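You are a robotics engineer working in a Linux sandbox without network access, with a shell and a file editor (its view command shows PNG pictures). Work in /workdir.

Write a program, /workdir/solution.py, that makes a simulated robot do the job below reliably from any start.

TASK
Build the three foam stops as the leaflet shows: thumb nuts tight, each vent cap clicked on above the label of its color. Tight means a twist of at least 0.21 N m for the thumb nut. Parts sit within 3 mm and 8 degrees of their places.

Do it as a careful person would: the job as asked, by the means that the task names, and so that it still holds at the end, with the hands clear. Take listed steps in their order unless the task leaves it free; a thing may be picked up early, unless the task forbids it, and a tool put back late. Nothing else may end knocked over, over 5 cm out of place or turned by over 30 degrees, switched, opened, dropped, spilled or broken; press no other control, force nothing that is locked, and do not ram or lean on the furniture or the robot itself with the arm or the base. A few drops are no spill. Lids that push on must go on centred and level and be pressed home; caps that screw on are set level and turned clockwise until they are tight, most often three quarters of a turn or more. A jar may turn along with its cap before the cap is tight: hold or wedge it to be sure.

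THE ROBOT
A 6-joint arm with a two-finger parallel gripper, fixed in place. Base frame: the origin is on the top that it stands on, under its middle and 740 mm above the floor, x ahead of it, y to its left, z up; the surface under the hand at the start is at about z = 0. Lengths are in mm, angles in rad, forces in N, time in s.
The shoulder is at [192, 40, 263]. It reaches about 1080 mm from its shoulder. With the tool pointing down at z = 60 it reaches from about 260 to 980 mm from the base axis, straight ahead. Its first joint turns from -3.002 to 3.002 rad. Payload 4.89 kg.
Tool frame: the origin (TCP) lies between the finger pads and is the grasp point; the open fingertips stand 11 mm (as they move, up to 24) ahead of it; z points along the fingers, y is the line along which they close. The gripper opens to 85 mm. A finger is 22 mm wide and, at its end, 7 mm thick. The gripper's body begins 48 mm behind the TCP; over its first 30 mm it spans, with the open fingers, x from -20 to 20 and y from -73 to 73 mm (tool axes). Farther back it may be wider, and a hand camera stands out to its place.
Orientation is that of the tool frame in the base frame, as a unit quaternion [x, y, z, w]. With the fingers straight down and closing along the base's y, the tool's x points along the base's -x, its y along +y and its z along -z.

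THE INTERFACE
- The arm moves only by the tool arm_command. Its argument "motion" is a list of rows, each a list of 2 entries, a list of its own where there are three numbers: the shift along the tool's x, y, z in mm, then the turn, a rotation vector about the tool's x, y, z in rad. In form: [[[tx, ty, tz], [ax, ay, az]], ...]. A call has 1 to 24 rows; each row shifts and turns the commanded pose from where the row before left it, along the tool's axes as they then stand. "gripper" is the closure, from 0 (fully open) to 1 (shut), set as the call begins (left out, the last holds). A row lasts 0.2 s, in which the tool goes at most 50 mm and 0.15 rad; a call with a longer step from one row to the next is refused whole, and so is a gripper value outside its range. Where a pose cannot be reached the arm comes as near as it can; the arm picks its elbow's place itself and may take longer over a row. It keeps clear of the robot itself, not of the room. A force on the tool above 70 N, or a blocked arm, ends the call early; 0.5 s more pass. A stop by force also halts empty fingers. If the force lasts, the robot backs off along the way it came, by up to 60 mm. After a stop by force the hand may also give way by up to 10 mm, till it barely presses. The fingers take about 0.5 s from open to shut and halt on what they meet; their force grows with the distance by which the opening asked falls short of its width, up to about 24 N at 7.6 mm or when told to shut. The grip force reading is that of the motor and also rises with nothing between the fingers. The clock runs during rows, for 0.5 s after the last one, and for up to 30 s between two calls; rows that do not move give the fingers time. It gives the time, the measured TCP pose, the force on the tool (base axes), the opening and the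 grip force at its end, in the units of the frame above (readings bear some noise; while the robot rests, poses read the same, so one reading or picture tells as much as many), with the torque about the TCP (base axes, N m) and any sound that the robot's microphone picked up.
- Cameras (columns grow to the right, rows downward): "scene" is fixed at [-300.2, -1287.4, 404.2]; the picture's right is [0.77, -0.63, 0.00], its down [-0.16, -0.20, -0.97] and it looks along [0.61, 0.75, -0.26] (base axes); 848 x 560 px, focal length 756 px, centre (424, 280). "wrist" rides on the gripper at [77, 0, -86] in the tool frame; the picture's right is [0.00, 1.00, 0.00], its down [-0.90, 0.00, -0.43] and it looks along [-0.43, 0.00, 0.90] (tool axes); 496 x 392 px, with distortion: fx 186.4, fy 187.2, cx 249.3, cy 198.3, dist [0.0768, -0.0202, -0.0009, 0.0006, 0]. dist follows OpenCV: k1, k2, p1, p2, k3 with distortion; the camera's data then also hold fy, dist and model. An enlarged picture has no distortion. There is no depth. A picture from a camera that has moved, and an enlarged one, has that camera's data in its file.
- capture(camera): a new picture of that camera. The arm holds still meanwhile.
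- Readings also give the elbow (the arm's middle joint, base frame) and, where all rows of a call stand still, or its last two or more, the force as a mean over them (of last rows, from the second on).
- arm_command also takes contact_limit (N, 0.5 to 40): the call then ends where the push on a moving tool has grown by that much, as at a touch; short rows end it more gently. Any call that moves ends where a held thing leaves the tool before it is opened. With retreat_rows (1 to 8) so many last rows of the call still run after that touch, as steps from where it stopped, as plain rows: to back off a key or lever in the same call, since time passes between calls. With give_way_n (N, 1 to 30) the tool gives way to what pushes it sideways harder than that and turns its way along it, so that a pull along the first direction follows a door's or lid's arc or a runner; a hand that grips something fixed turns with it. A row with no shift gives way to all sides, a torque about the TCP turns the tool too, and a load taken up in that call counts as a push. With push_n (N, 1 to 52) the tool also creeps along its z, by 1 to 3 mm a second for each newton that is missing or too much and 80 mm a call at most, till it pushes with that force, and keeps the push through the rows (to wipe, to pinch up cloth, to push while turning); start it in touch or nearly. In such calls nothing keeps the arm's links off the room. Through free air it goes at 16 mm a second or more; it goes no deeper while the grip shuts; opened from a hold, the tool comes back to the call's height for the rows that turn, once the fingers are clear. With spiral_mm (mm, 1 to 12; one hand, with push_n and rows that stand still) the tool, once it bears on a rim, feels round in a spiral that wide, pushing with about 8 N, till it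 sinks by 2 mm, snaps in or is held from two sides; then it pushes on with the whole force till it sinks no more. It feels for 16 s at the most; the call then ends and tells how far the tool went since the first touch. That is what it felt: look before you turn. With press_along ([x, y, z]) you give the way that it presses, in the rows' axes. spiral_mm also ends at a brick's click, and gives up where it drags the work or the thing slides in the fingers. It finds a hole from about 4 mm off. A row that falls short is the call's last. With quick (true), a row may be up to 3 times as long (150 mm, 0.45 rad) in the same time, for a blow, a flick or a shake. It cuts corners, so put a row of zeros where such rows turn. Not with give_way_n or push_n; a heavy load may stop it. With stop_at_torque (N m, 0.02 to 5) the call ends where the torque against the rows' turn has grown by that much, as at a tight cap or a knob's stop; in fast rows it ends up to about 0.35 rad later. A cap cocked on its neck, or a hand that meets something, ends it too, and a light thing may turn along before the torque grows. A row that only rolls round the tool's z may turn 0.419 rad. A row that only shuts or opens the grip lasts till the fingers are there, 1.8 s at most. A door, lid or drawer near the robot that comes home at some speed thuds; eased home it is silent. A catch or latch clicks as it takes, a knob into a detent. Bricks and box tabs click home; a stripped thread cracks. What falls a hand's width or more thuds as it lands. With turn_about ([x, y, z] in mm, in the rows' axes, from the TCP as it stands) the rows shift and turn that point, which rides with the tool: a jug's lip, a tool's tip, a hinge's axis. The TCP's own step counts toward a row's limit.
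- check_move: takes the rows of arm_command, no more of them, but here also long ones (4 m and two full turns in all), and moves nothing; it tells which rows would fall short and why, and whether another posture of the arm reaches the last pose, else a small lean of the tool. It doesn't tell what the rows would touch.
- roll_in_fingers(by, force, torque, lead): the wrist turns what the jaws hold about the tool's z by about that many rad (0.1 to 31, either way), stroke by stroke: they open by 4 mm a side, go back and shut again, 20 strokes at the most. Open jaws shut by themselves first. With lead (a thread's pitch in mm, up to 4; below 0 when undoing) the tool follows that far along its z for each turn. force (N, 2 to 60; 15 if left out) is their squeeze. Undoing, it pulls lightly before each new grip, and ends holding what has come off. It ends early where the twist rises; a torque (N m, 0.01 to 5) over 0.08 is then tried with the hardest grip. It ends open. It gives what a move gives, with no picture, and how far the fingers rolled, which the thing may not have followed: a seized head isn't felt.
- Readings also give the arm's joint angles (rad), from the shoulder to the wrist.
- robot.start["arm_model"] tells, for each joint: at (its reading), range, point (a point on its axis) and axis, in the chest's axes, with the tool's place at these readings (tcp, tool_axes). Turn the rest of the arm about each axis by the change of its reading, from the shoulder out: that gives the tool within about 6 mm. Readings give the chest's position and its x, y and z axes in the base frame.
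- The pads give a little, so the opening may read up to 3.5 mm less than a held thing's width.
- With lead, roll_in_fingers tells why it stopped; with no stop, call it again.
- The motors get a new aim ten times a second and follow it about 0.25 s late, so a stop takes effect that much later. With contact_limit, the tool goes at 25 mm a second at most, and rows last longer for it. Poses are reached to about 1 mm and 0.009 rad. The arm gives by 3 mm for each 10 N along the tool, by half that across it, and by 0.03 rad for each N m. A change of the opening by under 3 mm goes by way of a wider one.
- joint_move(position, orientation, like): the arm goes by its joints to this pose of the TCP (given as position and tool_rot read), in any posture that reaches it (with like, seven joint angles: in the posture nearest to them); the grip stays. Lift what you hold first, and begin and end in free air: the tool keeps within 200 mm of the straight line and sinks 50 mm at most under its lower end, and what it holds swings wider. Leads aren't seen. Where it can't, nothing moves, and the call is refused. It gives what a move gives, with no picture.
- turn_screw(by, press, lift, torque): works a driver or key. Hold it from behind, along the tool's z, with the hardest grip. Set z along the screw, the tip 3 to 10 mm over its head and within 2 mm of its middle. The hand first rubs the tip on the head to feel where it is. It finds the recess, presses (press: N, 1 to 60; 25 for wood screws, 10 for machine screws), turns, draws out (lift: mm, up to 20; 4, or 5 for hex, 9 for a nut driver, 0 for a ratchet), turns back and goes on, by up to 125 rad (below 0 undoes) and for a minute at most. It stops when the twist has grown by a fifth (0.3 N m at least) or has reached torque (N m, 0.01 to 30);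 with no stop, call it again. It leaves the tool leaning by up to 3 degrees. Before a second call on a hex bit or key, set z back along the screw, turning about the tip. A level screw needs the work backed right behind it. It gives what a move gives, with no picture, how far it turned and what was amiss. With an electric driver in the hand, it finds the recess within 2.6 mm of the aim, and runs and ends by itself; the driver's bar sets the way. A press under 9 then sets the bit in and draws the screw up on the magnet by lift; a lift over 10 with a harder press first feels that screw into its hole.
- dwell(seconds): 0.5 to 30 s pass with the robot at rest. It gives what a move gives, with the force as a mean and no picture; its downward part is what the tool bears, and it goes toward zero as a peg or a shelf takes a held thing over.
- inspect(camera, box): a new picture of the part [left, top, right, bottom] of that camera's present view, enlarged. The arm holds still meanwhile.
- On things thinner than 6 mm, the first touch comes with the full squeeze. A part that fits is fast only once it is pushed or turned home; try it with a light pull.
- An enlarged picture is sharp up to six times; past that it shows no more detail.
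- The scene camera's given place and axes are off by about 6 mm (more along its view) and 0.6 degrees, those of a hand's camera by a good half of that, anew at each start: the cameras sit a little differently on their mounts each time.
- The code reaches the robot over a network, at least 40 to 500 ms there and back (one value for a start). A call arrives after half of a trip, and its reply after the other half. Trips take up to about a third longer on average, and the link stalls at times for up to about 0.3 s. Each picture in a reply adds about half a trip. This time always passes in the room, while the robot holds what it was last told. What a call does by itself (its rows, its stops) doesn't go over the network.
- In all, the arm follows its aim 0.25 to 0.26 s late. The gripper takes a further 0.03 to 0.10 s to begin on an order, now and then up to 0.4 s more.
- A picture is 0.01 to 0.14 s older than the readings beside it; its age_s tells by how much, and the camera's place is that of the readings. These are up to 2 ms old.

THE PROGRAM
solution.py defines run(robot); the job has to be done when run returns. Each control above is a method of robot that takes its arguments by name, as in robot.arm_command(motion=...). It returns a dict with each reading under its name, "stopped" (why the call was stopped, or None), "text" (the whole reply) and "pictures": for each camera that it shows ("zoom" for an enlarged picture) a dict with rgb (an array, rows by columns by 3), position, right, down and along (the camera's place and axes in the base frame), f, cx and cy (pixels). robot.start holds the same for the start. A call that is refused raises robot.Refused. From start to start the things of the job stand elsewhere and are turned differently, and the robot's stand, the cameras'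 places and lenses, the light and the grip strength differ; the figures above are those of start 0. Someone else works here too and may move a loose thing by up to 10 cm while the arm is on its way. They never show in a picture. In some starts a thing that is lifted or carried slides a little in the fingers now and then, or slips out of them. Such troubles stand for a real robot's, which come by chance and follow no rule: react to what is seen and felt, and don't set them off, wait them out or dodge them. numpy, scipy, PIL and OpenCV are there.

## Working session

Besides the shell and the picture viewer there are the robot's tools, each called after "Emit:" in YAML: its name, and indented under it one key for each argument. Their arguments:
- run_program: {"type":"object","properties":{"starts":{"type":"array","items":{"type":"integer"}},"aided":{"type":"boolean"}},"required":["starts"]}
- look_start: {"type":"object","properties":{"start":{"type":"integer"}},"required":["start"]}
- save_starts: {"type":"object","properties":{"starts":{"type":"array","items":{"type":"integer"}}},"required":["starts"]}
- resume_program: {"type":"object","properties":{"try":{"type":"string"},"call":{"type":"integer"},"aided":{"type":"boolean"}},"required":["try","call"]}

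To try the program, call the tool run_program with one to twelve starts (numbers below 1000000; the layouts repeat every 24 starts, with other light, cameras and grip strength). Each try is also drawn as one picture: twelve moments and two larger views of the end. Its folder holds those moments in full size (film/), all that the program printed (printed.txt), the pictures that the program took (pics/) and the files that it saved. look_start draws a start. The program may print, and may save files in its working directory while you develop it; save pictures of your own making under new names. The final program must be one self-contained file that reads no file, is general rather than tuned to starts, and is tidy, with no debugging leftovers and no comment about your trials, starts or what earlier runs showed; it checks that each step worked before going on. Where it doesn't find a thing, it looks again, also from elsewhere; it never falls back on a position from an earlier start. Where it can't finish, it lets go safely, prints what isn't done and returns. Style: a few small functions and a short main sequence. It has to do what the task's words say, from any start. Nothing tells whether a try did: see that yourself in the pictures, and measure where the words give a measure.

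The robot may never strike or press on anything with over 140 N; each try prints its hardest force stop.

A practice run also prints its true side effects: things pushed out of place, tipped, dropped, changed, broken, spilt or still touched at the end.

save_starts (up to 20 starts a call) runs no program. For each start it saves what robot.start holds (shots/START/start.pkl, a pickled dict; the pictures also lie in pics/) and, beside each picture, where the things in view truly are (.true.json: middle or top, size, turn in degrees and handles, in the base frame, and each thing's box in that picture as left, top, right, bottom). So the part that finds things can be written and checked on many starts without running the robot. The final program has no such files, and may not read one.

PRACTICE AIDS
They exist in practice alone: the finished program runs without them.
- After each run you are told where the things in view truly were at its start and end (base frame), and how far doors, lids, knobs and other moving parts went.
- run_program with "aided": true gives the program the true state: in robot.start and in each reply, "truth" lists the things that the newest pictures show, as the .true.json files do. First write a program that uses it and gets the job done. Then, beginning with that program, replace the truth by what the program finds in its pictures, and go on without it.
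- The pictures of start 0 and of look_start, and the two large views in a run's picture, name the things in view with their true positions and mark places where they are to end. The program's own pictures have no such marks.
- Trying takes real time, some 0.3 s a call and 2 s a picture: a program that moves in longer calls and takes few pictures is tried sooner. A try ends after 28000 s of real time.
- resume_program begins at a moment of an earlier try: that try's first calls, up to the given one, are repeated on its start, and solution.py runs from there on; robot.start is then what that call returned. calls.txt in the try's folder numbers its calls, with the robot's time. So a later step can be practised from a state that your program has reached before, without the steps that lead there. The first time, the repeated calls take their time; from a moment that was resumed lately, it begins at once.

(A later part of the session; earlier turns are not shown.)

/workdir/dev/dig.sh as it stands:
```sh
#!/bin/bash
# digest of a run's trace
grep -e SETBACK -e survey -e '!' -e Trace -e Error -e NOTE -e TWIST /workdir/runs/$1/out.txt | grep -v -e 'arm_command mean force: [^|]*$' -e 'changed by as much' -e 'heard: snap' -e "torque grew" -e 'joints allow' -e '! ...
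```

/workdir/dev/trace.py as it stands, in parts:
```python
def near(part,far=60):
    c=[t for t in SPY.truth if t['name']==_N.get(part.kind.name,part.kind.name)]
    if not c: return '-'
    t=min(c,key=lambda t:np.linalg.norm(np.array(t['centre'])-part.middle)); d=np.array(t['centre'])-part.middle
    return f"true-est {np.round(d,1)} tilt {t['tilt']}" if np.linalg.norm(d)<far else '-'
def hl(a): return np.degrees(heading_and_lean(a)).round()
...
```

```bash
cd /workdir; for s in 4 5 3 10 0 2; do echo "-- $s"; dev/dig.sh 017_start$s | grep -v -e 'injected drop$' -e 'first touch' -e 'none was found' -e 'views 18 of 18' | sed 's/NOTE //; s/true-est/t-e/; s/^\[\([0-9]*\) [0-9]*s\]/\1/' | awk '!(/survey/ && /\[\]$/ && seen++>1)' | cut -c1-125; done
```

```text
-- 4
99 look_at_rod seal True [ 0. 0.5 -0.2] 0.87 t-e [-0.4 0.4 0.4] tilt 0
108 look_at_rod seal False [ 0.5 0.7 -2.1] 0.33 -
120 ! heard: thud [ 0. -0.3 -0.4]
121 injected drop on rod seal
132 look_at_rod seal True [-0.3 0.3 -0.6] 0.88 t-e [-0.7 0.7 0.4] tilt 0
172 look_at_rod float True [-0.4 -0.3 -1. ] 0.61 t-e [-0.4 -0.6 -0.1] tilt 0
181 look_at_rod float False [-2.4 8.7 27.3] 0.05 -
193 injected drop on rod float
204 look_at_rod float True [-0.8 0.1 -0.3] 0.64 t-e [-0.7 0.7 -0.1] tilt 0
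241 look_at_rod sight tube False [ 0.6 1.9 -6.9] 0.38 t-e [-0.4 0.4 -0.1] tilt 0
250 look_at_rod sight tube False [ 3.5 -3.2 11.4] 0.15 -
260 ! heard: thud [-0.3 1.2 0.6]
261 injected drop on rod sight tube
271 look_at_rod sight tube True [-0.6 -1.6 6.7] 0.36 t-e [-0.7 0.7 -0.1] tilt 0
291 SETBACK sink it did not go all the way on
317 survey 12 views 10 of 11 []
336 SETBACK sink it did not go all the way on
347 look_at_rod sight tube True [-0.3 0.6 1.3] 0.39 t-e [ 0.3 0.7 -0.1] tilt 0
376 survey 12 views 9 of 10 []
520 survey 12 views 10 of 10 [('sight tube', [373.0, -606.0, 40.0], [0.0, 0.0, 1.0])]
-- 5
97 look_at_rod seal True [ 0.8 0.1 -0.4] 0.83 t-e [ 1.4 -0.2 0.3] tilt 0
106 look_at_rod seal False [-3.6 2.4 7.3] 0.26 -
131 injected slide seal 6
146 SETBACK sink it did not go all the way on
156 look_at_rod seal True [ 0.5 -0.2 -0.6] 0.86 t-e [ 0.9 -0.6 0.3] tilt 0
177 look_at_rod float True [ 0.6 0.3 -0.7] 0.75 t-e [ 0.4 0.8 -0.2] tilt 0
186 look_at_rod float False [-5.6 4.7 30.3] 0.06 -
206 injected slide float 8
216 SETBACK sink it did not go all the way on
226 look_at_rod float True [-0.5 -0.3 -1. ] 0.75 t-e [-0.1 -0.6 -0.2] tilt 0
247 look_at_rod sight tube False [ 0.8 -1.7 6.9] 0.35 t-e [ 1.4 -0.2 -0.2] tilt 0
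256 look_at_rod sight tube False [-3.6 2.2 12. ] 0.15 -
276 injected slide sight tube 7
290 SETBACK sink it did not go all the way on
300 look_at_rod sight tube False [ 1.1 1.2 -7.6] 0.34 t-e [-0.1 -0.6 -0.2] tilt 0
322 look_at_rod head True [ 0.7 -0.4 0.4] 0.57 t-e [ 1.4 -0.2 -0.2] tilt 0
331 look_at_rod head False [-8. -9.1 2.8] 0.12 -
348 injected slide head 6
358 SETBACK sink it did not go all the way on
368 look_at_rod head True [ 0.8 -0.1 0.5] 0.60 t-e [ 0.9 0.4 -0.2] tilt 0
385 look_at_rod thumb nut True [ 0.2 -0.2 -0.4] 0.88 -
394 look_at_rod thumb nut False [ 0.1 0.3 11.9] 0.01 -
456 TWIST 0.32 past nan gf 24.80
471 TWIST 0.34 past nan gf 24.60
545 TWIST 0.30 past 31.00 gf 24.80
550 TWIST 0.41 past 31.00 gf 24.20
559 injected slide thumb nut 5
628 TWIST 0.31 past 34.00 gf 24.30
639 TWIST 0.36 past 34.00 gf 24.60
661 look_at_rod orange vent cap True [ 0.1 -0.4 -0.5] 0.96 t-e [ 0.4 -0.2 -0.2] tilt 0
670 look_at_rod orange vent cap False [0. 0. 0.] 0.00 -
690 injected slide red vent cap 5
699 SETBACK sink it did not go all the way on
709 look_at_rod red vent cap True [ 0.1 -0.3 -0.3] 0.88 -
-- 3
133 ! heard: thud [-0.1 -0.2 -0.7]
134 injected drop float [492.9 122. 230.3]
164 survey 12 views 15 of 15 [('float', [574.0, 26.0, 14.0], [-0.9, 0.4, 0.0])]
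172 posture float 3 [575.2 23.8 14. ] [-8.8 4.8 0. ] 0.74 t-e [-0.2 -0.8 -1. ] tilt 90
172 right float [575.2 23.8 14. ] [-8.8 4.8 0. ] [ 0. 0. 17.3] upright at -35.57 [151. 54.] down -35.57
183 letting go t-e [-0.5 -0.6 -0.3] tilt 1
185 set down [ 533.7 -555. 18. ] [-0. -0. 10.]
193 posture float 3 [ 531.4 -554.2 18. ] [ 0. 0. 10.] 0.85 t-e [-0.4 0.2 0. ] tilt 0
228 SETBACK pick the fingers missed it
228 letting go -
257 survey 12 views 13 of 13 [('float', [303.0, -192.0, 18.0], [0.0, 0.0, 1.0])]
265 posture float 3 [ 302.6 -192. 18. ] [ 0. 0. 10.] 0.83 t-e [0.4 0. 0. ] tilt 0
276 ! heard: thud [-0.2 0.2 -0.8]
277 injected drop float [ 419.2 -214. 230.1]
306 survey 12 views 13 of 13 [('float', [420.0, -214.0, 18.0], [0.0, 0.0, 1.0])]
314 posture float 3 [ 419.6 -214. 18. ] [ 0. 0. 10.] 0.84 t-e [-0.6 0. 0. ] tilt 0
340 ! heard: thud [-0.4 0.3 -0.1]
341 injected drop sight tube [455.8 300.4 230.2]
371 survey 12 views 12 of 12 [('sight tube', [491.0, 308.0, 23.0], [0.9, 0.4, 0.0])]
380 posture sight tube 3 [491. 307.9 23. ] [9.6 2.9 0. ] 0.88 t-e [-0. 0.1 0. ] tilt 90
380 right sight tube [491. 307.9 23. ] [9.6 2.9 0. ] [ 0. 0. 15.2] upright at 49.89 [-163. -40.] down 49.89
392 letting go t-e [-0.2 0.2 -0.4] tilt 180
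394 set down [ 443.1 -464.6 40. ] [ 0. -0. 10.]
402 posture sight tube 3 [ 444.2 -464.9 40. ] [-0. -0. 10.] 0.92 t-e [-0.2 -0.1 0. ] tilt 180
444 ! heard: thud [-0.8 -0.5 0.1]
445 injected drop sight tube [ 466.5 -434.3 230.4]
474 survey 12 views 10 of 10 [('sight tube', [508.0, -500.0, 23.0], [-0.4, 0.9, 0.0])]
482 posture sight tube 3 [ 508.7 -500.2 23. ] [ 5.3 -8.5 0. ] 0.90 t-e [-0.7 0.2 0. ] tilt 90
482 right sight tube [ 508.7 -500.2 23. ] [ 5.3 -8.5 0. ] [ 0. 0. 15.2] upright at 49.89 [122. -40.] down 49.89
491 letting go t-e [ 0.1 -0.1 -0.3] tilt 0
493 set down [ 443.1 -464.6 40. ] [ 0. -0. 10.]
501 posture sight tube 3 [ 443.1 -464.5 40. ] [-0. -0. 10.] 0.88 t-e [-0.1 -0.5 0. ] tilt 0
631 TWIST 0.48 past 31.00 gf 43.70
632 TWIST strip 0.29 42.00
633 TWIST strip 0.49 42.00
634 TWIST strip 0.30 42.00
635 TWIST strip 0.14 42.00
636 TWIST strip 0.30 43.00
719 TWIST 0.48 past 34.00 gf 43.50
792 TWIST 0.39 past nan gf 44.10
819 ! heard: thud, thud [-0.2 -0.6 0. ]
820 injected drop green vent cap [ 508.3 -268.1 229.6]
849 survey 12 views 2 of 2 [('green vent cap', [620.0, -364.0, 9.0], [1.0, 0.0, 0.0])]
857 posture green vent cap 3 [ 620.3 -364.9 9. ] [10. -0.9 -0. ] 0.90 t-e [-0.3 -0.1 0. ] tilt 86
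857 right green vent cap [ 620.3 -364.9 9. ] [10. -0.9 -0. ] [-1. 0. 23.4] upright at -41.30 [175. 49.] down -41.30
868 letting go t-e [-1.1 1.8 -1.5] tilt 5
870 set down [ 533.7 -555. 9.5] [-0. 0. 10.]
878 posture green vent cap 3 [ 534.5 -552. 9.5] [ 0. 0. 10.] 0.90 t-e [-0.5 -0. 0.5] tilt 0
-- 10
111 ! heard: thud [ 0. -0.3 -0.3]
112 injected drop seal [486. 9.1 230.5]
118 ! (row 14: the arm would meet the robot's body; short by 22.0 mm and 0.0 rad) [-0.2 0.6 0.5]
142 survey 11 views 17 of 17 [('seal', [506.0, -4.0, 3.0], [0.0, 0.0, 1.0])]
151 posture seal 3 [506.2 -3.7 2.6] [-0. -0. 10.] 0.94 t-e [-0.2 -0.3 0.4] tilt 180
151 right seal [506.2 -3.7 2.6] [-0. -0. 10.] [ 0. 0. 19.] upright at -0.26 [112. 0.] down -0.26
162 letting go t-e [-0.1 0.2 0.8] tilt 179
164 set down [ 437.8 -151.8 17.9] [ 0. -0. 10.]
171 posture seal 3 [ 438.5 -154. 17.5] [-0.1 0. 10. ] 0.95 t-e [-0.5 -0. 0.5] tilt 180
253 ! heard: thud [-0.4 -0.4 -0.4]
254 injected drop sight tube [791.7 473.2 229.9]
260 ! (row 14: the arm would meet the robot's body; short by 25.0 mm and 0.0 rad) [ 0.2 -0.6 0.4]
284 survey 11 views 12 of 12 [('sight tube', [793.0, 475.0, 40.0], [0.0, 0.0, 1.0])]
291 posture sight tube 3 [793.6 474.7 40. ] [-0. 0. 10.] 0.95 t-e [0.4 0.3 0. ] tilt 0
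332 SETBACK pick the fingers met something beside it
338 ! (row 14: the arm would meet the robot's body; short by 26.0 mm and 0.0 rad) [0.2 0. 0.8]
362 survey 11 views 10 of 10 [('sight tube', [697.0, 387.0, 40.0], [0.0, 0.0, 1.0])]
371 posture sight tube 3 [697. 387. 40.] [-0. 0. 10.] 0.97 t-e [-0. -0. 0.] tilt 0
402 ! heard: thud [-0.3 -0.2 0.9]
403 ! heard: thud [-0.9 0.1 -0.8]
403 injected drop head [270. 204.7 231.8]
408 ! (row 14: the arm would meet the robot's body; short by 24.0 mm and 0.0 rad) [ 0.8 0.6 -0.3]
432 survey 11 views 8 of 9 []
463 ! (row 14: the arm would meet the robot's body; short by 24.0 mm and 0.0 rad) [ 0.2 -0.8 0.1]
487 survey 11 views 6 of 7 []
517 survey 12 views 7 of 7 [('head', [387.0, 545.0, 26.0], [0.7, 0.7, 0.0])]
525 posture head 3 [396.4 541.6 30.4] [ 6.5 -6.5 -3.9] 0.14 -
557 survey 12 views 7 of 7 [('head', [397.0, 558.0, 26.0], [0.7, 0.7, 0.0])]
565 posture head 3 [403. 563.2 25.3] [ 7.1 -7.1 -0. ] 0.19 -
570 ! (row 14: the arm would meet the robot's body; short by 26.0 mm and 0.0 rad) [0.1 1.1 0.5]
624 survey 12 views 7 of 7 [('head', [128.0, 283.0, 26.0], [-1.0, 0.0, 0.0])]
626 ! (row 7: the arm would meet the robot's body; short by 5.0 mm and 0.052 rad) [-0.2 0.2 0.1]
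629 ! (row 23: the arm would meet the robot's body; short by 3.0 mm and 0.087 rad) [-0.5 0.2 0.3]
629 posture head 1 [122.4 284.9 25.3] [-7.1 7.1 0. ] 0.43 -
-- 0
79 ! heard: thud [-0.6 -0.1 1. ]
80 injected drop seal [ 326.8 -802.1 230.1]
115 posture seal 3 [ 326.9 -804.7 17.5] [ 0.2 0.1 10. ] 0.85 t-e [ 0.1 -0.3 0.5] tilt 0
197 ! heard: thud [0.9 0.8 0.7]
198 injected drop float [ 341. -423.9 230. ]
224 survey 11 views 14 of 14 [('float', [309.0, -753.0, 14.0], [-0.9, 0.4, 0.0])]
232 posture float 3 [ 306.8 -754.7 14. ] [-7.6 6.5 0. ] 0.76 t-e [-0.8 0.7 -1. ] tilt 90
232 right float [ 306.8 -754.7 14. ] [-7.6 6.5 0. ] [ 0. 0. 17.3] upright at -90.00 [139. 0.] down 0.00
242 letting go t-e [-0.2 0.3 -0.1] tilt 91
244 set down [ 350.3 -595.6 14.5] [ 2.6 -9.7 0. ]
253 posture float 3 [ 350. -594.2 14. ] [ 2.3 -9.7 0. ] 0.81 t-e [-0. -0.8 -1. ] tilt 90
253 right float [ 350. -594.2 14. ] [ 2.3 -9.7 0. ] [ 0. 0. 17.3] upright at -41.30 [103. 49.] down -41.30
264 letting go t-e [0.6 0.4 0.3] tilt 180
266 set down [542.5 -51.7 18.5] [-0. -0. 10.]
274 posture float 3 [542.9 -52.4 18. ] [ 0. 0. 10.] 0.86 t-e [0.1 0.4 0. ] tilt 180
327 ! heard: thud [-0.3 0.6 -0.5]
328 injected drop sight tube [ 456.8 -175.2 230.9]
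354 survey 11 views 11 of 11 [('sight tube', [502.0, -217.0, 23.0], [-0.7, 0.7, 0.0])]
362 posture sight tube 3 [ 501.5 -219.2 23. ] [ 7. -7.2 0. ] 0.77 t-e [-0.5 0.2 0. ] tilt 90
362 right sight tube [ 501.5 -219.2 23. ] [ 7. -7.2 0. ] [ 0. 0. 15.2] upright at 49.89 [134. -40.] down 49.89
372 ! the forearm leant on something, up to 31 N|hardest press of base, trunk or arm so far: 31 N [ 0.9 -0.3 -0.3]
373 ! the forearm leant on something, up to 82 N|hardest press of base, trunk or arm so far: 82 N|stopped in row 1: the arm w
374 ! the forearm leant on something, up to 52 N|hardest press of base, trunk or arm so far: 82 N [-0.3 0.1 -0.4]
375 ! the forearm leant on something, up to 52 N|hardest press of base, trunk or arm so far: 82 N [-0.4 0.8 -0.2]
375 set down [ 542.5 -115.7 40.5] [ 0. 0. 10.]
376 ! hardest press of base, trunk or arm so far: 82 N [-0.8 0.3 0.7]
378 ! hardest press of base, trunk or arm so far: 82 N [ 0.5 -0.5 -0.4]
379 ! hardest press of base, trunk or arm so far: 82 N [-0.4 -0.4 0. ]
381 ! hardest press of base, trunk or arm so far: 82 N [-0.1 -0.4 -0.7]
382 ! hardest press of base, trunk or arm so far: 82 N [-0.7 0. 1. ]
383 posture sight tube 3 [ 557.9 -117.5 40. ] [-0. 0. 10.] 0.87 t-e [-6.9 -2.5 29. ] tilt 178
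384 ! hardest press of base, trunk or arm so far: 82 N [-0.2 0. -1.1]
385 ! hardest press of base, trunk or arm so far: 82 N [ 0.1 -0.5 0.4]
387 ! hardest press of base, trunk or arm so far: 82 N [0.5 0.2 0.4]
388 ! hardest press of base, trunk or arm so far: 82 N [-0.4 -0.1 0.9]
389 ! hardest press of base, trunk or arm so far: 82 N [ 0.3 -0.3 0.3]
390 ! hardest press of base, trunk or arm so far: 82 N [-0.5 0.1 0.3]
391 ! hardest press of base, trunk or arm so far: 82 N [-0.4 0. 0.8]
392 ! hardest press of base, trunk or arm so far: 82 N [-0.2 0. 0.1]
393 ! hardest press of base, trunk or arm so far: 82 N [ 0.4 -0.1 -0.5]
394 ! hardest press of base, trunk or arm so far: 82 N [-0.3 -0.4 0. ]
395 ! hardest press of base, trunk or arm so far: 82 N [-0.2 0.2 -0.1]
396 ! hardest press of base, trunk or arm so far: 82 N [-0.4 0.2 -0.4]
397 ! hardest press of base, trunk or arm so far: 82 N [-0.3 -0.1 -0.5]
398 ! hardest press of base, trunk or arm so far: 82 N [-0.7 0.2 -0.1]
399 ! hardest press of base, trunk or arm so far: 82 N [ 0.7 -0.6 -0.5]
400 ! hardest press of base, trunk or arm so far: 82 N [-0.2 -0.2 -0.4]
401 ! hardest press of base, trunk or arm so far: 82 N [0. 0.9 0.3]
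402 ! hardest press of base, trunk or arm so far: 82 N [ 0.5 0.5 -0.5]
403 ! hardest press of base, trunk or arm so far: 82 N [ 0.2 -0.5 -0.7]
404 ! hardest press of base, trunk or arm so far: 82 N [0.1 0.4 0.2]
406 ! hardest press of base, trunk or arm so far: 82 N [-1.1 0.8 -0.9]
407 ! hardest press of base, trunk or arm so far: 82 N [-0.4 0.6 -0.2]
408 ! hardest press of base, trunk or arm so far: 82 N [-0.4 0.4 -0.4]
409 ! hardest press of base, trunk or arm so far: 82 N [ 0.1 0.7 -0.3]
410 ! hardest press of base, trunk or arm so far: 82 N [0.5 0.1 0.1]
411 ! hardest press of base, trunk or arm so far: 82 N [-0.1 0.2 0.1]
412 ! hardest press of base, trunk or arm so far: 82 N [ 0.3 0.4 -0.9]
413 ! hardest press of base, trunk or arm so far: 82 N [-0.1 -1.9 0.1]
414 ! hardest press of base, trunk or arm so far: 82 N [-0.6 0.3 -1. ]
415 ! hardest press of base, trunk or arm so far: 82 N [ 0.8 0.8 -0.2]
416 ! hardest press of base, trunk or arm so far: 82 N [-0.2 0.5 -1.2]
417 ! hardest press of base, trunk or arm so far: 82 N [-0.8 0.1 -1.1]
418 ! hardest press of base, trunk or arm so far: 82 N [0.1 2.4 7.1]
419 ! hardest press of base, trunk or arm so far: 82 N [ 0.5 0.8 -0.1]
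420 ! hardest press of base, trunk or arm so far: 82 N [ 1. -0.6 -0.1]
421 ! hardest press of base, trunk or arm so far: 82 N [0.4 0.5 0.8]
423 ! hardest press of base, trunk or arm so far: 82 N [ 0.4 -0.4 0.3]
424 ! hardest press of base, trunk or arm so far: 82 N [0.7 0. 1.2]
425 ! hardest press of base, trunk or arm so far: 82 N [ 0.4 -0.1 -0.5]
426 ! hardest press of base, trunk or arm so far: 82 N [-0.5 -0.3 -0.9]
427 ! hardest press of base, trunk or arm so far: 82 N [-0.7 -0.6 1. ]
428 ! hardest press of base, trunk or arm so far: 82 N [ 0.4 0.7 -0.7]
429 ! hardest press of base, trunk or arm so far: 82 N [-0.3 -0.5 -0.3]
430 ! hardest press of base, trunk or arm so far: 82 N [ 0.5 1.2 -0.2]
431 ! hardest press of base, trunk or arm so far: 82 N [-0.3 0.1 -0.7]
432 ! hardest press of base, trunk or arm so far: 82 N [ 0.5 -0.8 -1.3]
434 ! hardest press of base, trunk or arm so far: 82 N [ 0.2 -0.6 -0.2]
435 ! hardest press of base, trunk or arm so far: 82 N [-0.8 0.5 -0.7]
436 ! hardest press of base, trunk or arm so far: 82 N [0.3 0. 0.4]
438 ! hardest press of base, trunk or arm so far: 82 N [0.3 0.8 0.6]
439 ! hardest press of base, trunk or arm so far: 82 N [ 0.3 1. -0.6]
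440 ! hardest press of base, trunk or arm so far: 82 N [-0.4 0.5 0. ]
441 ! hardest press of base, trunk or arm so far: 82 N [0.1 0.7 0.6]
442 ! hardest press of base, trunk or arm so far: 82 N [ 1.1 -0.4 0.1]
443 ! hardest press of base, trunk or arm so far: 82 N [-0.1 -0.4 0. ]
444 ! hardest press of base, trunk or arm so far: 82 N [ 0. 0.1 -1. ]
445 ! hardest press of base, trunk or arm so far: 82 N [-0.3 -0.2 -0.5]
446 ! hardest press of base, trunk or arm so far: 82 N [-0.4 0.4 0. ]
447 ! hardest press of base, trunk or arm so far: 82 N [ 0.4 -0.1 -0.1]
448 ! hardest press of base, trunk or arm so far: 82 N [-2.3 3. 0.5]
449 ! hardest press of base, trunk or arm so far: 82 N [ 0.1 -0.4 -0.3]
450 ! hardest press of base, trunk or arm so far: 82 N [0.3 0.4 0.2]
451 ! hardest press of base, trunk or arm so far: 82 N [-0.9 0.5 -1.2]
453 ! hardest press of base, trunk or arm so far: 82 N [0.3 0.6 0.7]
454 ! hardest press of base, trunk or arm so far: 82 N [0.2 0.8 0.5]
455 ! hardest press of base, trunk or arm so far: 82 N [-0.8 -0.1 0.5]
456 ! hardest press of base, trunk or arm so far: 82 N [0.2 0.2 1.1]
457 ! hardest press of base, trunk or arm so far: 82 N [ 0. 0.6 -0.5]
458 ! hardest press of base, trunk or arm so far: 82 N [-0.1 0.7 0.2]
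459 ! hardest press of base, trunk or arm so far: 82 N [ 0.5 -0.6 -0.6]
460 ! hardest press of base, trunk or arm so far: 82 N [ 0.4 -1. -0.1]
461 ! heard: thud|hardest press of base, trunk or arm so far: 82 N [0.4 0.5 0. ]
462 ! heard: thud|hardest press of base, trunk or arm so far: 82 N [-0.1 -0.8 -0.4]
462 injected drop head [ 181. -615.1 231.3]
463 ! hardest press of base, trunk or arm so far: 82 N [-0.2 0.1 0.6]
464 ! hardest press of base, trunk or arm so far: 82 N [ 0.5 0.2 -0.3]
465 ! hardest press of base, trunk or arm so far: 82 N [-0.2 0. -0.3]
467 ! hardest press of base, trunk or arm so far: 82 N [0.5 0.5 0.4]
469 ! hardest press of base, trunk or arm so far: 82 N [-0.5 0.9 0.2]
471 ! hardest press of base, trunk or arm so far: 82 N [-0.2 0.3 -0.7]
472 ! hardest press of base, trunk or arm so far: 82 N [ 0. -0.6 0.4]
474 ! hardest press of base, trunk or arm so far: 82 N [ 0.8 -0.4 0.4]
476 ! hardest press of base, trunk or arm so far: 82 N [-0.4 -0.6 -0.2]
477 ! hardest press of base, trunk or arm so far: 82 N [-1.1 0.2 0.4]
479 ! hardest press of base, trunk or arm so far: 82 N [ 0.5 0.5 -0.6]
481 ! hardest press of base, trunk or arm so far: 82 N [1.1 0.6 0.5]
483 ! hardest press of base, trunk or arm so far: 82 N [ 0.4 0.3 -0.5]
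485 ! hardest press of base, trunk or arm so far: 82 N [ 0.3 -0.2 0.3]
487 ! hardest press of base, trunk or arm so far: 82 N [0.7 0.6 0.2]
488 survey 11 views 6 of 7 [('thumb nut', [90.0, -636.0, 7.0], [-0.0, -0.0, -1.0])]
489 ! hardest press of base, trunk or arm so far: 82 N [ 0.8 -0.5 -1.1]
490 ! hardest press of base, trunk or arm so far: 82 N [-0.4 -0.1 0.1]
491 ! hardest press of base, trunk or arm so far: 82 N [-0.2 -0.1 1. ]
493 ! hardest press of base, trunk or arm so far: 82 N [-0.2 -0.7 0.1]
495 ! hardest press of base, trunk or arm so far: 82 N [-0.3 -0.2 -0.3]
497 ! hardest press of base, trunk or arm so far: 82 N [ 0.8 -0.2 0.4]
498 ! hardest press of base, trunk or arm so far: 82 N [-0.8 0.5 -0.3]
500 ! hardest press of base, trunk or arm so far: 82 N [ 0. 0.1 -0.1]
502 ! hardest press of base, trunk or arm so far: 82 N [-0.1 -0.1 0.4]
503 ! hardest press of base, trunk or arm so far: 82 N [-0.5 0.6 0.1]
505 ! hardest press of base, trunk or arm so far: 82 N [-0.6 0.2 0.1]
507 ! hardest press of base, trunk or arm so far: 82 N [-0.6 -0.4 0.1]
509 ! hardest press of base, trunk or arm so far: 82 N [-0.9 -0.3 0.3]
511 ! hardest press of base, trunk or arm so far: 82 N [-0.6 0.1 -0.3]
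513 ! hardest press of base, trunk or arm so far: 82 N [ 0.4 -0.3 0.1]
514 survey 11 views 7 of 7 [('head', [-164.0, -298.0, 26.0], [0.0, 1.0, 0.0]), ('thumb nut', [90.0, -636.0, 7.0], [-0.0, -0.0
515 ! hardest press of base, trunk or arm so far: 82 N [-0.2 0.1 -0.2]
516 ! hardest press of base, trunk or arm so far: 82 N [-1.5 0.6 0.1]
517 ! hardest press of base, trunk or arm so far: 82 N [-0.1 -0.5 -0.4]
518 ! hardest press of base, trunk or arm so far: 82 N [-0.2 -0.4 -0.3]
520 ! hardest press of base, trunk or arm so far: 82 N [0.5 0.1 0.3]
522 ! hardest press of base, trunk or arm so far: 82 N [-0.3 -0.3 -0.6]
524 ! hardest press of base, trunk or arm so far: 82 N [ 0.2 -0.6 -0.3]
525 ! hardest press of base, trunk or arm so far: 82 N [-0.6 -0.4 -0.1]
527 ! hardest press of base, trunk or arm so far: 82 N [ 0.3 -0.6 -0.7]
529 ! hardest press of base, trunk or arm so far: 82 N [-0.1 0.8 0.7]
530 ! hardest press of base, trunk or arm so far: 82 N [ 0. 0. -0.2]
532 ! hardest press of base, trunk or arm so far: 82 N [-0.3 -0.7 0. ]
534 ! hardest press of base, trunk or arm so far: 82 N [ 0.4 0.2 -0.6]
536 ! hardest press of base, trunk or arm so far: 82 N [-0.2 0.6 0.2]
538 ! hardest press of base, trunk or arm so far: 82 N [ 0.1 0.2 -0.5]
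540 ! hardest press of base, trunk or arm so far: 82 N [-0.8 -0.2 1.1]
541 survey 11 views 7 of 7 [('head', [-161.0, -660.0, 26.0], [0.7, 0.7, 0.0]), ('thumb nut', [90.0, -636.0, 7.0], [-0.0, -0.0
542 ! hardest press of base, trunk or arm so far: 82 N [0.6 0.4 0.6]
543 ! hardest press of base, trunk or arm so far: 82 N [ 0.5 -0.7 -0.3]
545 ! hardest press of base, trunk or arm so far: 82 N [ 0.1 -0.2 -0.5]
546 ! hardest press of base, trunk or arm so far: 82 N [-0.1 0.2 0.2]
547 posture head 2 [-155.3 -651.5 25.3] [10. -0. -0.] 0.21 -
548 ! hardest press of base, trunk or arm so far: 82 N [ 1.3 -0.5 0.1]
549 ! hardest press of base, trunk or arm so far: 82 N [ 0.3 -0.4 -0.4]
550 ! hardest press of base, trunk or arm so far: 82 N [ 0.2 0.9 -0.3]
552 ! hardest press of base, trunk or arm so far: 82 N [0.4 0.6 0. ]
554 ! hardest press of base, trunk or arm so far: 82 N [ 0.1 -0.3 1. ]
556 ! hardest press of base, trunk or arm so far: 82 N [-0.1 0.1 -0.5]
557 ! hardest press of base, trunk or arm so far: 82 N [-1. 0.2 0. ]
559 ! hardest press of base, trunk or arm so far: 82 N [-0.1 0.1 0. ]
561 ! hardest press of base, trunk or arm so far: 82 N [-0.6 -0.2 0.2]
562 ! hardest press of base, trunk or arm so far: 82 N [-0.5 0.7 0.5]
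564 ! hardest press of base, trunk or arm so far: 82 N [ 0.2 0.1 -0.1]
566 ! hardest press of base, trunk or arm so far: 82 N [ 0.5 0.2 -0.1]
568 ! hardest press of base, trunk or arm so far: 82 N [-0.1 -0.2 -0.9]
570 ! hardest press of base, trunk or arm so far: 82 N [0.7 0.1 0.6]
572 ! hardest press of base, trunk or arm so far: 82 N [0.4 0.4 0.2]
573 survey 11 views 6 of 7 [('thumb nut', [90.0, -636.0, 7.0], [-0.0, -0.0, -1.0])]
574 ! hardest press of base, trunk or arm so far: 82 N [ 0.6 -0.9 -0.4]
575 ! hardest press of base, trunk or arm so far: 82 N [-0.2 0.1 -0.2]
576 ! hardest press of base, trunk or arm so far: 82 N [1.1 0.7 0.2]
578 ! hardest press of base, trunk or arm so far: 82 N [0. 0.2 0.6]
580 ! hardest press of base, trunk or arm so far: 82 N [ 0.2 -0.2 -0.1]
582 ! hardest press of base, trunk or arm so far: 82 N [ 0.8 0. -0.2]
583 ! hardest press of base, trunk or arm so far: 82 N [ 0.1 -0.4 0.1]
585 ! hardest press of base, trunk or arm so far: 82 N [-0.4 -0.4 -0.6]
587 ! hardest press of base, trunk or arm so far: 82 N [ 0.2 -0.6 -0.3]
588 ! hardest press of base, trunk or arm so far: 82 N [ 0.5 -0.4 -0.8]
590 ! hardest press of base, trunk or arm so far: 82 N [-0.7 0.6 0.8]
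592 ! hardest press of base, trunk or arm so far: 82 N [-0.3 0.4 -0.2]
594 ! hardest press of base, trunk or arm so far: 82 N [-1.5 -0.7 0.7]
596 ! hardest press of base, trunk or arm so far: 82 N [ 0.8 0.3 -1. ]
598 ! hardest press of base, trunk or arm so far: 82 N [ 0. -0.6 -1. ]
599 survey 11 views 6 of 7 [('thumb nut', [90.0, -636.0, 7.0], [-0.0, -0.0, -1.0])]
600 ! hardest press of base, trunk or arm so far: 82 N [-0.4 -0.7 -0.5]
601 ! hardest press of base, trunk or arm so far: 82 N [-0.8 -0.5 -0.9]
602 ! hardest press of base, trunk or arm so far: 82 N [-0.9 -0.2 0. ]
603 ! hardest press of base, trunk or arm so far: 82 N [-0.3 -0.4 -0.1]
605 ! hardest press of base, trunk or arm so far: 82 N [0.2 0.6 0. ]
607 ! hardest press of base, trunk or arm so far: 82 N [ 1. -0.1 -0.6]
609 ! hardest press of base, trunk or arm so far: 82 N [0.5 0.2 0. ]
610 ! hardest press of base, trunk or arm so far: 82 N [ 0. 0.6 -0.6]
612 ! hardest press of base, trunk or arm so far: 82 N [0.1 0.4 1.1]
614 ! hardest press of base, trunk or arm so far: 82 N [ 0.3 -0.2 1.2]
615 ! hardest press of base, trunk or arm so far: 82 N [ 0.1 -0.1 -0.5]
617 ! hardest press of base, trunk or arm so far: 82 N [-0.4 0.4 0. ]
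619 ! hardest press of base, trunk or arm so far: 82 N [ 0.1 0.2 -0.2]
621 ! hardest press of base, trunk or arm so far: 82 N [ 0.2 0. -0.5]
623 ! hardest press of base, trunk or arm so far: 82 N [ 0.2 0.8 -1. ]
625 ! hardest press of base, trunk or arm so far: 82 N [-0.2 0.4 -0.6]
626 survey 11 views 6 of 7 [('thumb nut', [90.0, -636.0, 7.0], [-0.0, -0.0, -1.0])]
627 ! hardest press of base, trunk or arm so far: 82 N [ 0. -0.6 0.1]
-- 2
236 ! heard: thud|stopped in row 16: the held thing left the tool
236 SETBACK carry stopped in row 16: the held thing left the tool
264 survey 12 views 6 of 6 [('thumb nut', [557.0, -274.0, 11.0], [-0.0, -0.0, -1.0])]
272 posture thumb nut 3 [ 556.5 -276.4 10.6] [ 0. -0. 10.] 0.89 t-e [-0.5 -0.6 0.4] tilt 0
280 SETBACK pick the fingers missed it
280 letting go -
309 survey 12 views 6 of 6 [('thumb nut', [852.0, -439.0, 6.0], [0.0, 0.0, 1.0])]
315 posture thumb nut 3 [ 851.3 -439.7 6.2] [ 0. 0. 10.] 0.87 -
392 TWIST 0.30 past nan gf 23.00
407 TWIST 0.30 past nan gf 24.10
483 TWIST 0.26 past nan gf 23.50
499 TWIST 0.34 past nan gf 24.20
575 TWIST 0.30 past 28.00 gf 23.90
590 TWIST 0.30 past 30.00 gf 24.00
```

```bash
cd /workdir && wc -l src/*.py && ls dev
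```

```text
   60 src/00_head.py
  187 src/05_arm.py
   90 src/10_view.py
   78 src/20_plate.py
  163 src/30_parts.py
   92 src/40_eyes.py
   89 src/50_bench.py
  113 src/55_plan.py
  264 src/60_build.py
 1136 total
a.py
b.py
build.sh
c.py
cal.py
cal0.pkl
cal_0.pkl
cal_10.pkl
cal_6.pkl
cal_7.pkl
dig.sh
e1.py
e2.py
expA.py
expT.py
expU.py
fallen.py
hook.py
lib0.py
load.py
m1.png
m2.png
m3.png
mk.sh
mont.py
t2.py
t_aim.py
t_bench.py
t_det.py
t_first.py
t_fit.py
t_plan.py
t_plate.py
t_post.py
t_resurvey.py
t_seat.py
t_self.py
t_self2.py
t_tour.py
tr0.py
trace.py
trace_base.py
```

```bash
cd /workdir && cat src/00_head.py src/05_arm.py
```

```text
"""Builds the three foam stops: seals, floats, sight tubes, heads, thumb nuts, vent caps.

Lengths are in mm, angles in rad. A tool orientation is given by its heading (the side that the hand camera is on)
and its lean (which raises that side, so that a rod passes beside the palm).
"""
from contextlib import suppress
from dataclasses import dataclass, replace
from functools import cache, cached_property
from itertools import chain, permutations, product

import cv2
import numpy as np
from scipy import ndimage
from scipy.optimize import least_squares
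from scipy.spatial.distance import cdist
from scipy.spatial.transform import Rotation as Rot

UP = np.array([0.0, 0.0, 1.0])
STILL = [[0, 0, 0], [0, 0, 0]]

SHOULDER = np.array([60.0, 0.0, 263.0])
UPPER_ARM, FOREARM, SIDE_OFFSET, WRIST_LINK, TOOL_LENGTH = 425.0, 392.0, 134.0, 100.0, 242.0
CAMERA, CAMERA_PITCH = np.array([77.0, 0.0, -86.0]), 0.445
STAND = (-140, 150, -215, 215, 105)     # the robot's own: from and to x, from and to y, top
POLE = np.array([-70.0, -155.0, 0.0])   # on that stand
CARRY_Z, CARRY_FOOT = 225.0, 195.0      # how high the empty hand and a part's foot travel
GAPE = 16.0                 # how much wider than a part the fingers open

PITCH, LABEL_SIZE, LABEL_Z, LABEL_TO_ROD = 98.0, (74.0, 26.0), 4.3, 47.0
LABEL_COLOURS = ("red", "green", "orange")
ROD_TOP, SPIGOT_TOP = 166.0, 50.0
THREAD, NUT_TIPS = 1.0, 141.5   # the rod's pitch, the fingertips' height by a nut
TIGHT, FIRM = 0.21, 0.36        # the twist asked for, and one that leaves no doubt, in N m
ATTEMPTS, HOPELESS = 6, 150.0   # goes at one step; the cost beyond which a plan is no good


class Setback(Exception):
    """A step went wrong in a way that another go may mend."""


class Unfinished(Exception):
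    """The job can't be finished."""


def flat(angle):
    return np.stack([np.cos(angle), np.sin(angle), np.zeros_like(angle)], -1)


def wrap(angle):
    return (angle + np.pi) % (2 * np.pi) - np.pi


def unit(vectors):
    return vectors / np.linalg.norm(vectors, axis=-1, keepdims=True)


def gap(a, b):
    """The distance across the table."""
    return np.linalg.norm((a - b)[..., :2], axis=-1)



# ---------------------------------------------------------------- the arm

def orientation(heading, lean):
    upright = np.column_stack([flat(heading), flat(heading - np.pi / 2), -UP])
    return upright @ Rot.from_rotvec([0, lean, 0]).as_matrix()


def heading_and_lean(axes):
    return np.arctan2(axes[0, 1], -axes[1, 1]), np.arctan2(axes[2, 0], -axes[2, 2])


def turn_between(axes, other):
    return Rot.from_matrix(axes.T @ other).as_rotvec()


def closure(opening):
    return float(np.clip(1 - opening / 85, 0, 1))


def finger_reach(opening):
    """How far the fingertips stand ahead of the TCP."""
    return 24 - 54 * (1 - np.sqrt(1 - (max(opening / 2 - 5, 0) / 57) ** 2))


@cache
def hand_points(opening, spacing=12):
    """Points all over the fingers, their links, the palm, the camera and the box opposite, in the tool's frame."""
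    pad, tip = opening / 2, finger_reach(opening)
    boxes = [(-11, 11, pad, pad + 7, tip - 22, tip), (-12, 12, pad, pad + 14, tip - 42, tip - 24),
             (-15, 15, pad, max(pad + 32, 50), tip - 70, tip - 44), (-20, 20, 0, 70, -110, -62),
             (-20, 20, 0, 25, -60, -48), (65, 101, 0, 15, -120, -84), (-57, -34, 0, 25, -130, -92)]
    half = np.array([point for box in boxes for point in product(
        *[np.linspace(a, b, int((b - a) / spacing) + 2) for a, b in zip(box[::2], box[1::2])])])
    return np.vstack([half, half * [1, -1, 1]])


def wrist_and_azimuth(tcp, axes):
    """The wrist's place from the shoulder, and the way that the arm points."""
    wrist = tcp - TOOL_LENGTH * axes[:, 2] - SHOULDER
    return wrist, np.arctan2(wrist[1], wrist[0]) - np.arcsin(SIDE_OFFSET / max(gap(wrist, 0), SIDE_OFFSET))


def posture(tcp, axes):
    """How strained the arm is, and balls (x, y, z, radius) round its links; None if it can't take the pose."""
    wrist, azimuth = wrist_and_azimuth(tcp, axes)
    side = flat(azimuth + np.pi / 2)
    link = unit(np.cross(axes[:, 2], side))
    roll = np.arctan2(np.cross(axes[:, 0], link) @ axes[:, 2], -link @ axes[:, 0])
    knuckle = wrist - WRIST_LINK * link - SIDE_OFFSET * side
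    span = np.linalg.norm(knuckle)
    if gap(wrist, 0) < SIDE_OFFSET + 50 or not 175 < span < UPPER_ARM + FOREARM - 2 or abs(roll) > 2.88 or azimuth < -2:
        return None
    along = (span ** 2 + UPPER_ARM ** 2 - FOREARM ** 2) / (2 * span)
    elbow = (along * knuckle + np.sqrt(UPPER_ARM ** 2 - along ** 2) * np.cross(knuckle, side)) / span
    links = np.array([(-160 * UP, 0 * UP), (0 * UP, 190 * side), (138 * side, elbow + 138 * side), (elbow, knuckle),
                      (knuckle, knuckle + 40 * side), (knuckle + 130 * side, wrist), (wrist, wrist + 115 * axes[:, 2])])
    lines = SHOULDER + np.linspace(links[:, 0], links[:, 1], 12, axis=1)
    body, moving = lines[:3].reshape(-1, 3), lines[2:].reshape(-1, 3)
    if (np.any(gap(moving, POLE) < np.interp(range(len(moving)), [12, 22], [72, 87])) or cdist(moving[-24:], body).min() < 145
            or cdist(tcp + hand_points(85, 99) @ axes.T, body).min() < 100):
        return None
    return abs(roll) / 3 + max(span - 780, 0) / 10, np.column_stack([moving, np.repeat([58, 48, 58, 50, 42], 12)])


def clearance(points, radii, posts):
    """The least room between these balls and upright posts (x, y, radius, top)."""
    across = cdist(points[:, :2], posts[:, :2]) - posts[:, 2]
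    above = points[:, 2:] - posts[:, 3]
    distance = np.maximum(np.maximum(across, above), 0.7 * (across + above))
    return (distance.min(1, initial=100) - radii).min(initial=100)


def route(start, goal, height, detour):
    """Poses that lead up to the height, round the base, and straight down; with a detour, at an easy distance."""
    stops = []
    for tcp, axes in (start, goal):
        (wrist, azimuth), (heading, lean) = wrist_and_azimuth(tcp, axes), heading_and_lean(axes)
        stops.append([np.arctan2(wrist[1], wrist[0]), gap(wrist, 0), max(tcp[2], height),
                      azimuth + np.pi + wrap(heading - azimuth - np.pi), lean])
    if detour:
        stops[1:1] = [[max(bearing, -1.45), np.clip(radius, 450, 700), *rest] for bearing, radius, *rest in stops]
    poses = []
    for here, there in zip(stops, stops[1:]):
        sweep = np.abs(np.subtract(here, there)) @ [max(here[1], there[1]) / 60, 1 / 60, 1 / 60, 5, 5]
        for bearing, radius, z, heading, lean in np.linspace(here, there, int(sweep) + 2):
            axes = orientation(heading, lean)
            poses.append(((SHOULDER + radius * flat(bearing) + TOOL_LENGTH * axes[:, 2]) * [1, 1, 0] + z * UP, axes))
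    return poses + [goal]


class Arm:
    """Moves the tool. Rows count from the commanded pose, so this keeps an estimate of it: the aim."""

    def __init__(self, robot):
        self.robot = robot
        self.tall = np.zeros((0, 4))    # the posts that routes must keep clear of
        self.snapped = False
        self.note(robot.start, fresh=True)

    def note(self, reply, fresh=False, feeling=False):
        """Takes in a reply; tells whether the call ran to its end. Only a call that feels its way may end early."""
        self.reply, self.opening = reply, reply["opening"]
        self.tcp, self.axes = np.array(reply["position"]), Rot.from_quat(reply["tool_rot"]).as_matrix()
        self.snapped |= any(line.startswith("heard") and "snap" in line for line in reply["text"].splitlines())
        stop = "a pose was out of reach" if "out of reach" in reply["text"] else reply["stopped"]
        if fresh or stop:
            self.aim, self.aim_axes, self.doubt = self.tcp, self.axes, 1.0
        trust = self.doubt / (self.doubt + 1)
        self.aim, self.doubt = self.aim + trust * (self.tcp - self.aim), trust
        self.aim_axes = self.aim_axes @ Rot.from_rotvec(0.25 * turn_between(self.aim_axes, self.axes)).as_matrix()
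        if stop and (not feeling or any(words in stop for words in ("left the tool", "its limit", "out of reach"))):
            raise Setback(stop.split(";")[0])
        return not stop

    def follow(self, poses, **options):
        """Goes through the poses; tells whether it got to the last one without a touch."""
        rows, tcp, axes = [], self.aim, self.aim_axes
        for goal, goal_axes in poses:
            turn = turn_between(axes, goal_axes)
            count = int(max(np.linalg.norm(goal - tcp) / 48, np.linalg.norm(turn) / 0.145)) + 1
            shift, turn = (goal - tcp) / count, turn / count
            for _ in range(count):
                row = [(axes.T @ shift).tolist(), turn.tolist()]
                tcp, axes = tcp + shift, axes @ Rot.from_rotvec(turn).as_matrix()
                rows.append((row, tcp, axes))
        for first in range(0, len(rows), 24):
            batch = rows[first:first + 24]
            self.doubt += 0.03 + (np.linalg.norm(batch[-1][1] - self.aim) / 150) ** 2
            self.aim, self.aim_axes = batch[-1][1:]
            reply = self.robot.arm_command(motion=[row[0] for row in batch], **options)
            if not self.note(reply, feeling="contact_limit" in options):
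                return False
        return True

    def line(self, goal, axes=None, **options):
        return self.follow([(goal, self.aim_axes if axes is None else axes)], **options)

    def feel(self, goal, axes, force):
        """Goes toward the goal till a touch; tells whether there was none. A jerk of the arm can pass for a touch."""
        before = np.inf
        while not self.line(goal, axes, contact_limit=force):
            left = np.linalg.norm(goal - self.tcp)
            if not 3 < left < before - 1.5:
                return False
            before = left
        return True

    def fits(self, tcp, axes):
        """Whether the robot can take this pose, clear of all tall things, also with a part in the hand."""
        links = posture(tcp, axes)
        hand = tcp + np.vstack([hand_points(85, 99) @ axes.T, (CARRY_FOOT - CARRY_Z) * UP])
        return bool(links) and min(clearance(hand, 10, self.tall), clearance(links[1][:, :3], links[1][:, 3], self.tall)) > 0

    def travel(self, goal, axes, height=CARRY_Z, **options):
        """Takes the first of a few routes that fits, or the one that fits best."""
        best = (np.inf, None)
        for rise, detour in product((0, 70), (False, True)):
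            poses = route((self.aim, self.aim_axes), (goal, axes), height + rise, detour)
            best = min(best, (sum(not self.fits(*pose) for pose in poses[:-1]), poses), key=lambda pair: pair[0])
            if best[0] == 0:
                break
        self.follow(best[1], **options)

    def settle(self, goal, axes):
        """Corrects the pose till it reads close to the goal; tells whether nothing was in the way."""
        for _ in range(3):
            if gap(self.tcp, goal) > 0.5 or abs(self.tcp[2] - goal[2]) > 1:
                self.doubt += 0.3
                if not self.line(goal, axes, contact_limit=8):
                    return False
        return True

    def grip(self, opening):
        self.note(self.robot.arm_command(motion=[STILL], gripper=closure(opening)))

    def push(self, force, **options):
        """Presses straight down with this force; tells whether nothing gave way."""
        down = (self.axes.T @ -UP).tolist()
        return self.note(self.robot.arm_command(motion=[STILL] * 4, push_n=force, press_along=down, **options), True, True)

    def roll(self, angle, step=0.4, lead=0.0, **options):
        """Turns about the tool's z, going along it by the lead for each turn; tells whether it got to the end."""
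        count = int(abs(angle) / step) + 1
        row = [[0, 0, lead * angle / count / (2 * np.pi)], [0, 0, angle / count]]
        return self.note(self.robot.arm_command(motion=[row] * count, **options), True, "stop_at_torque" in options)
```

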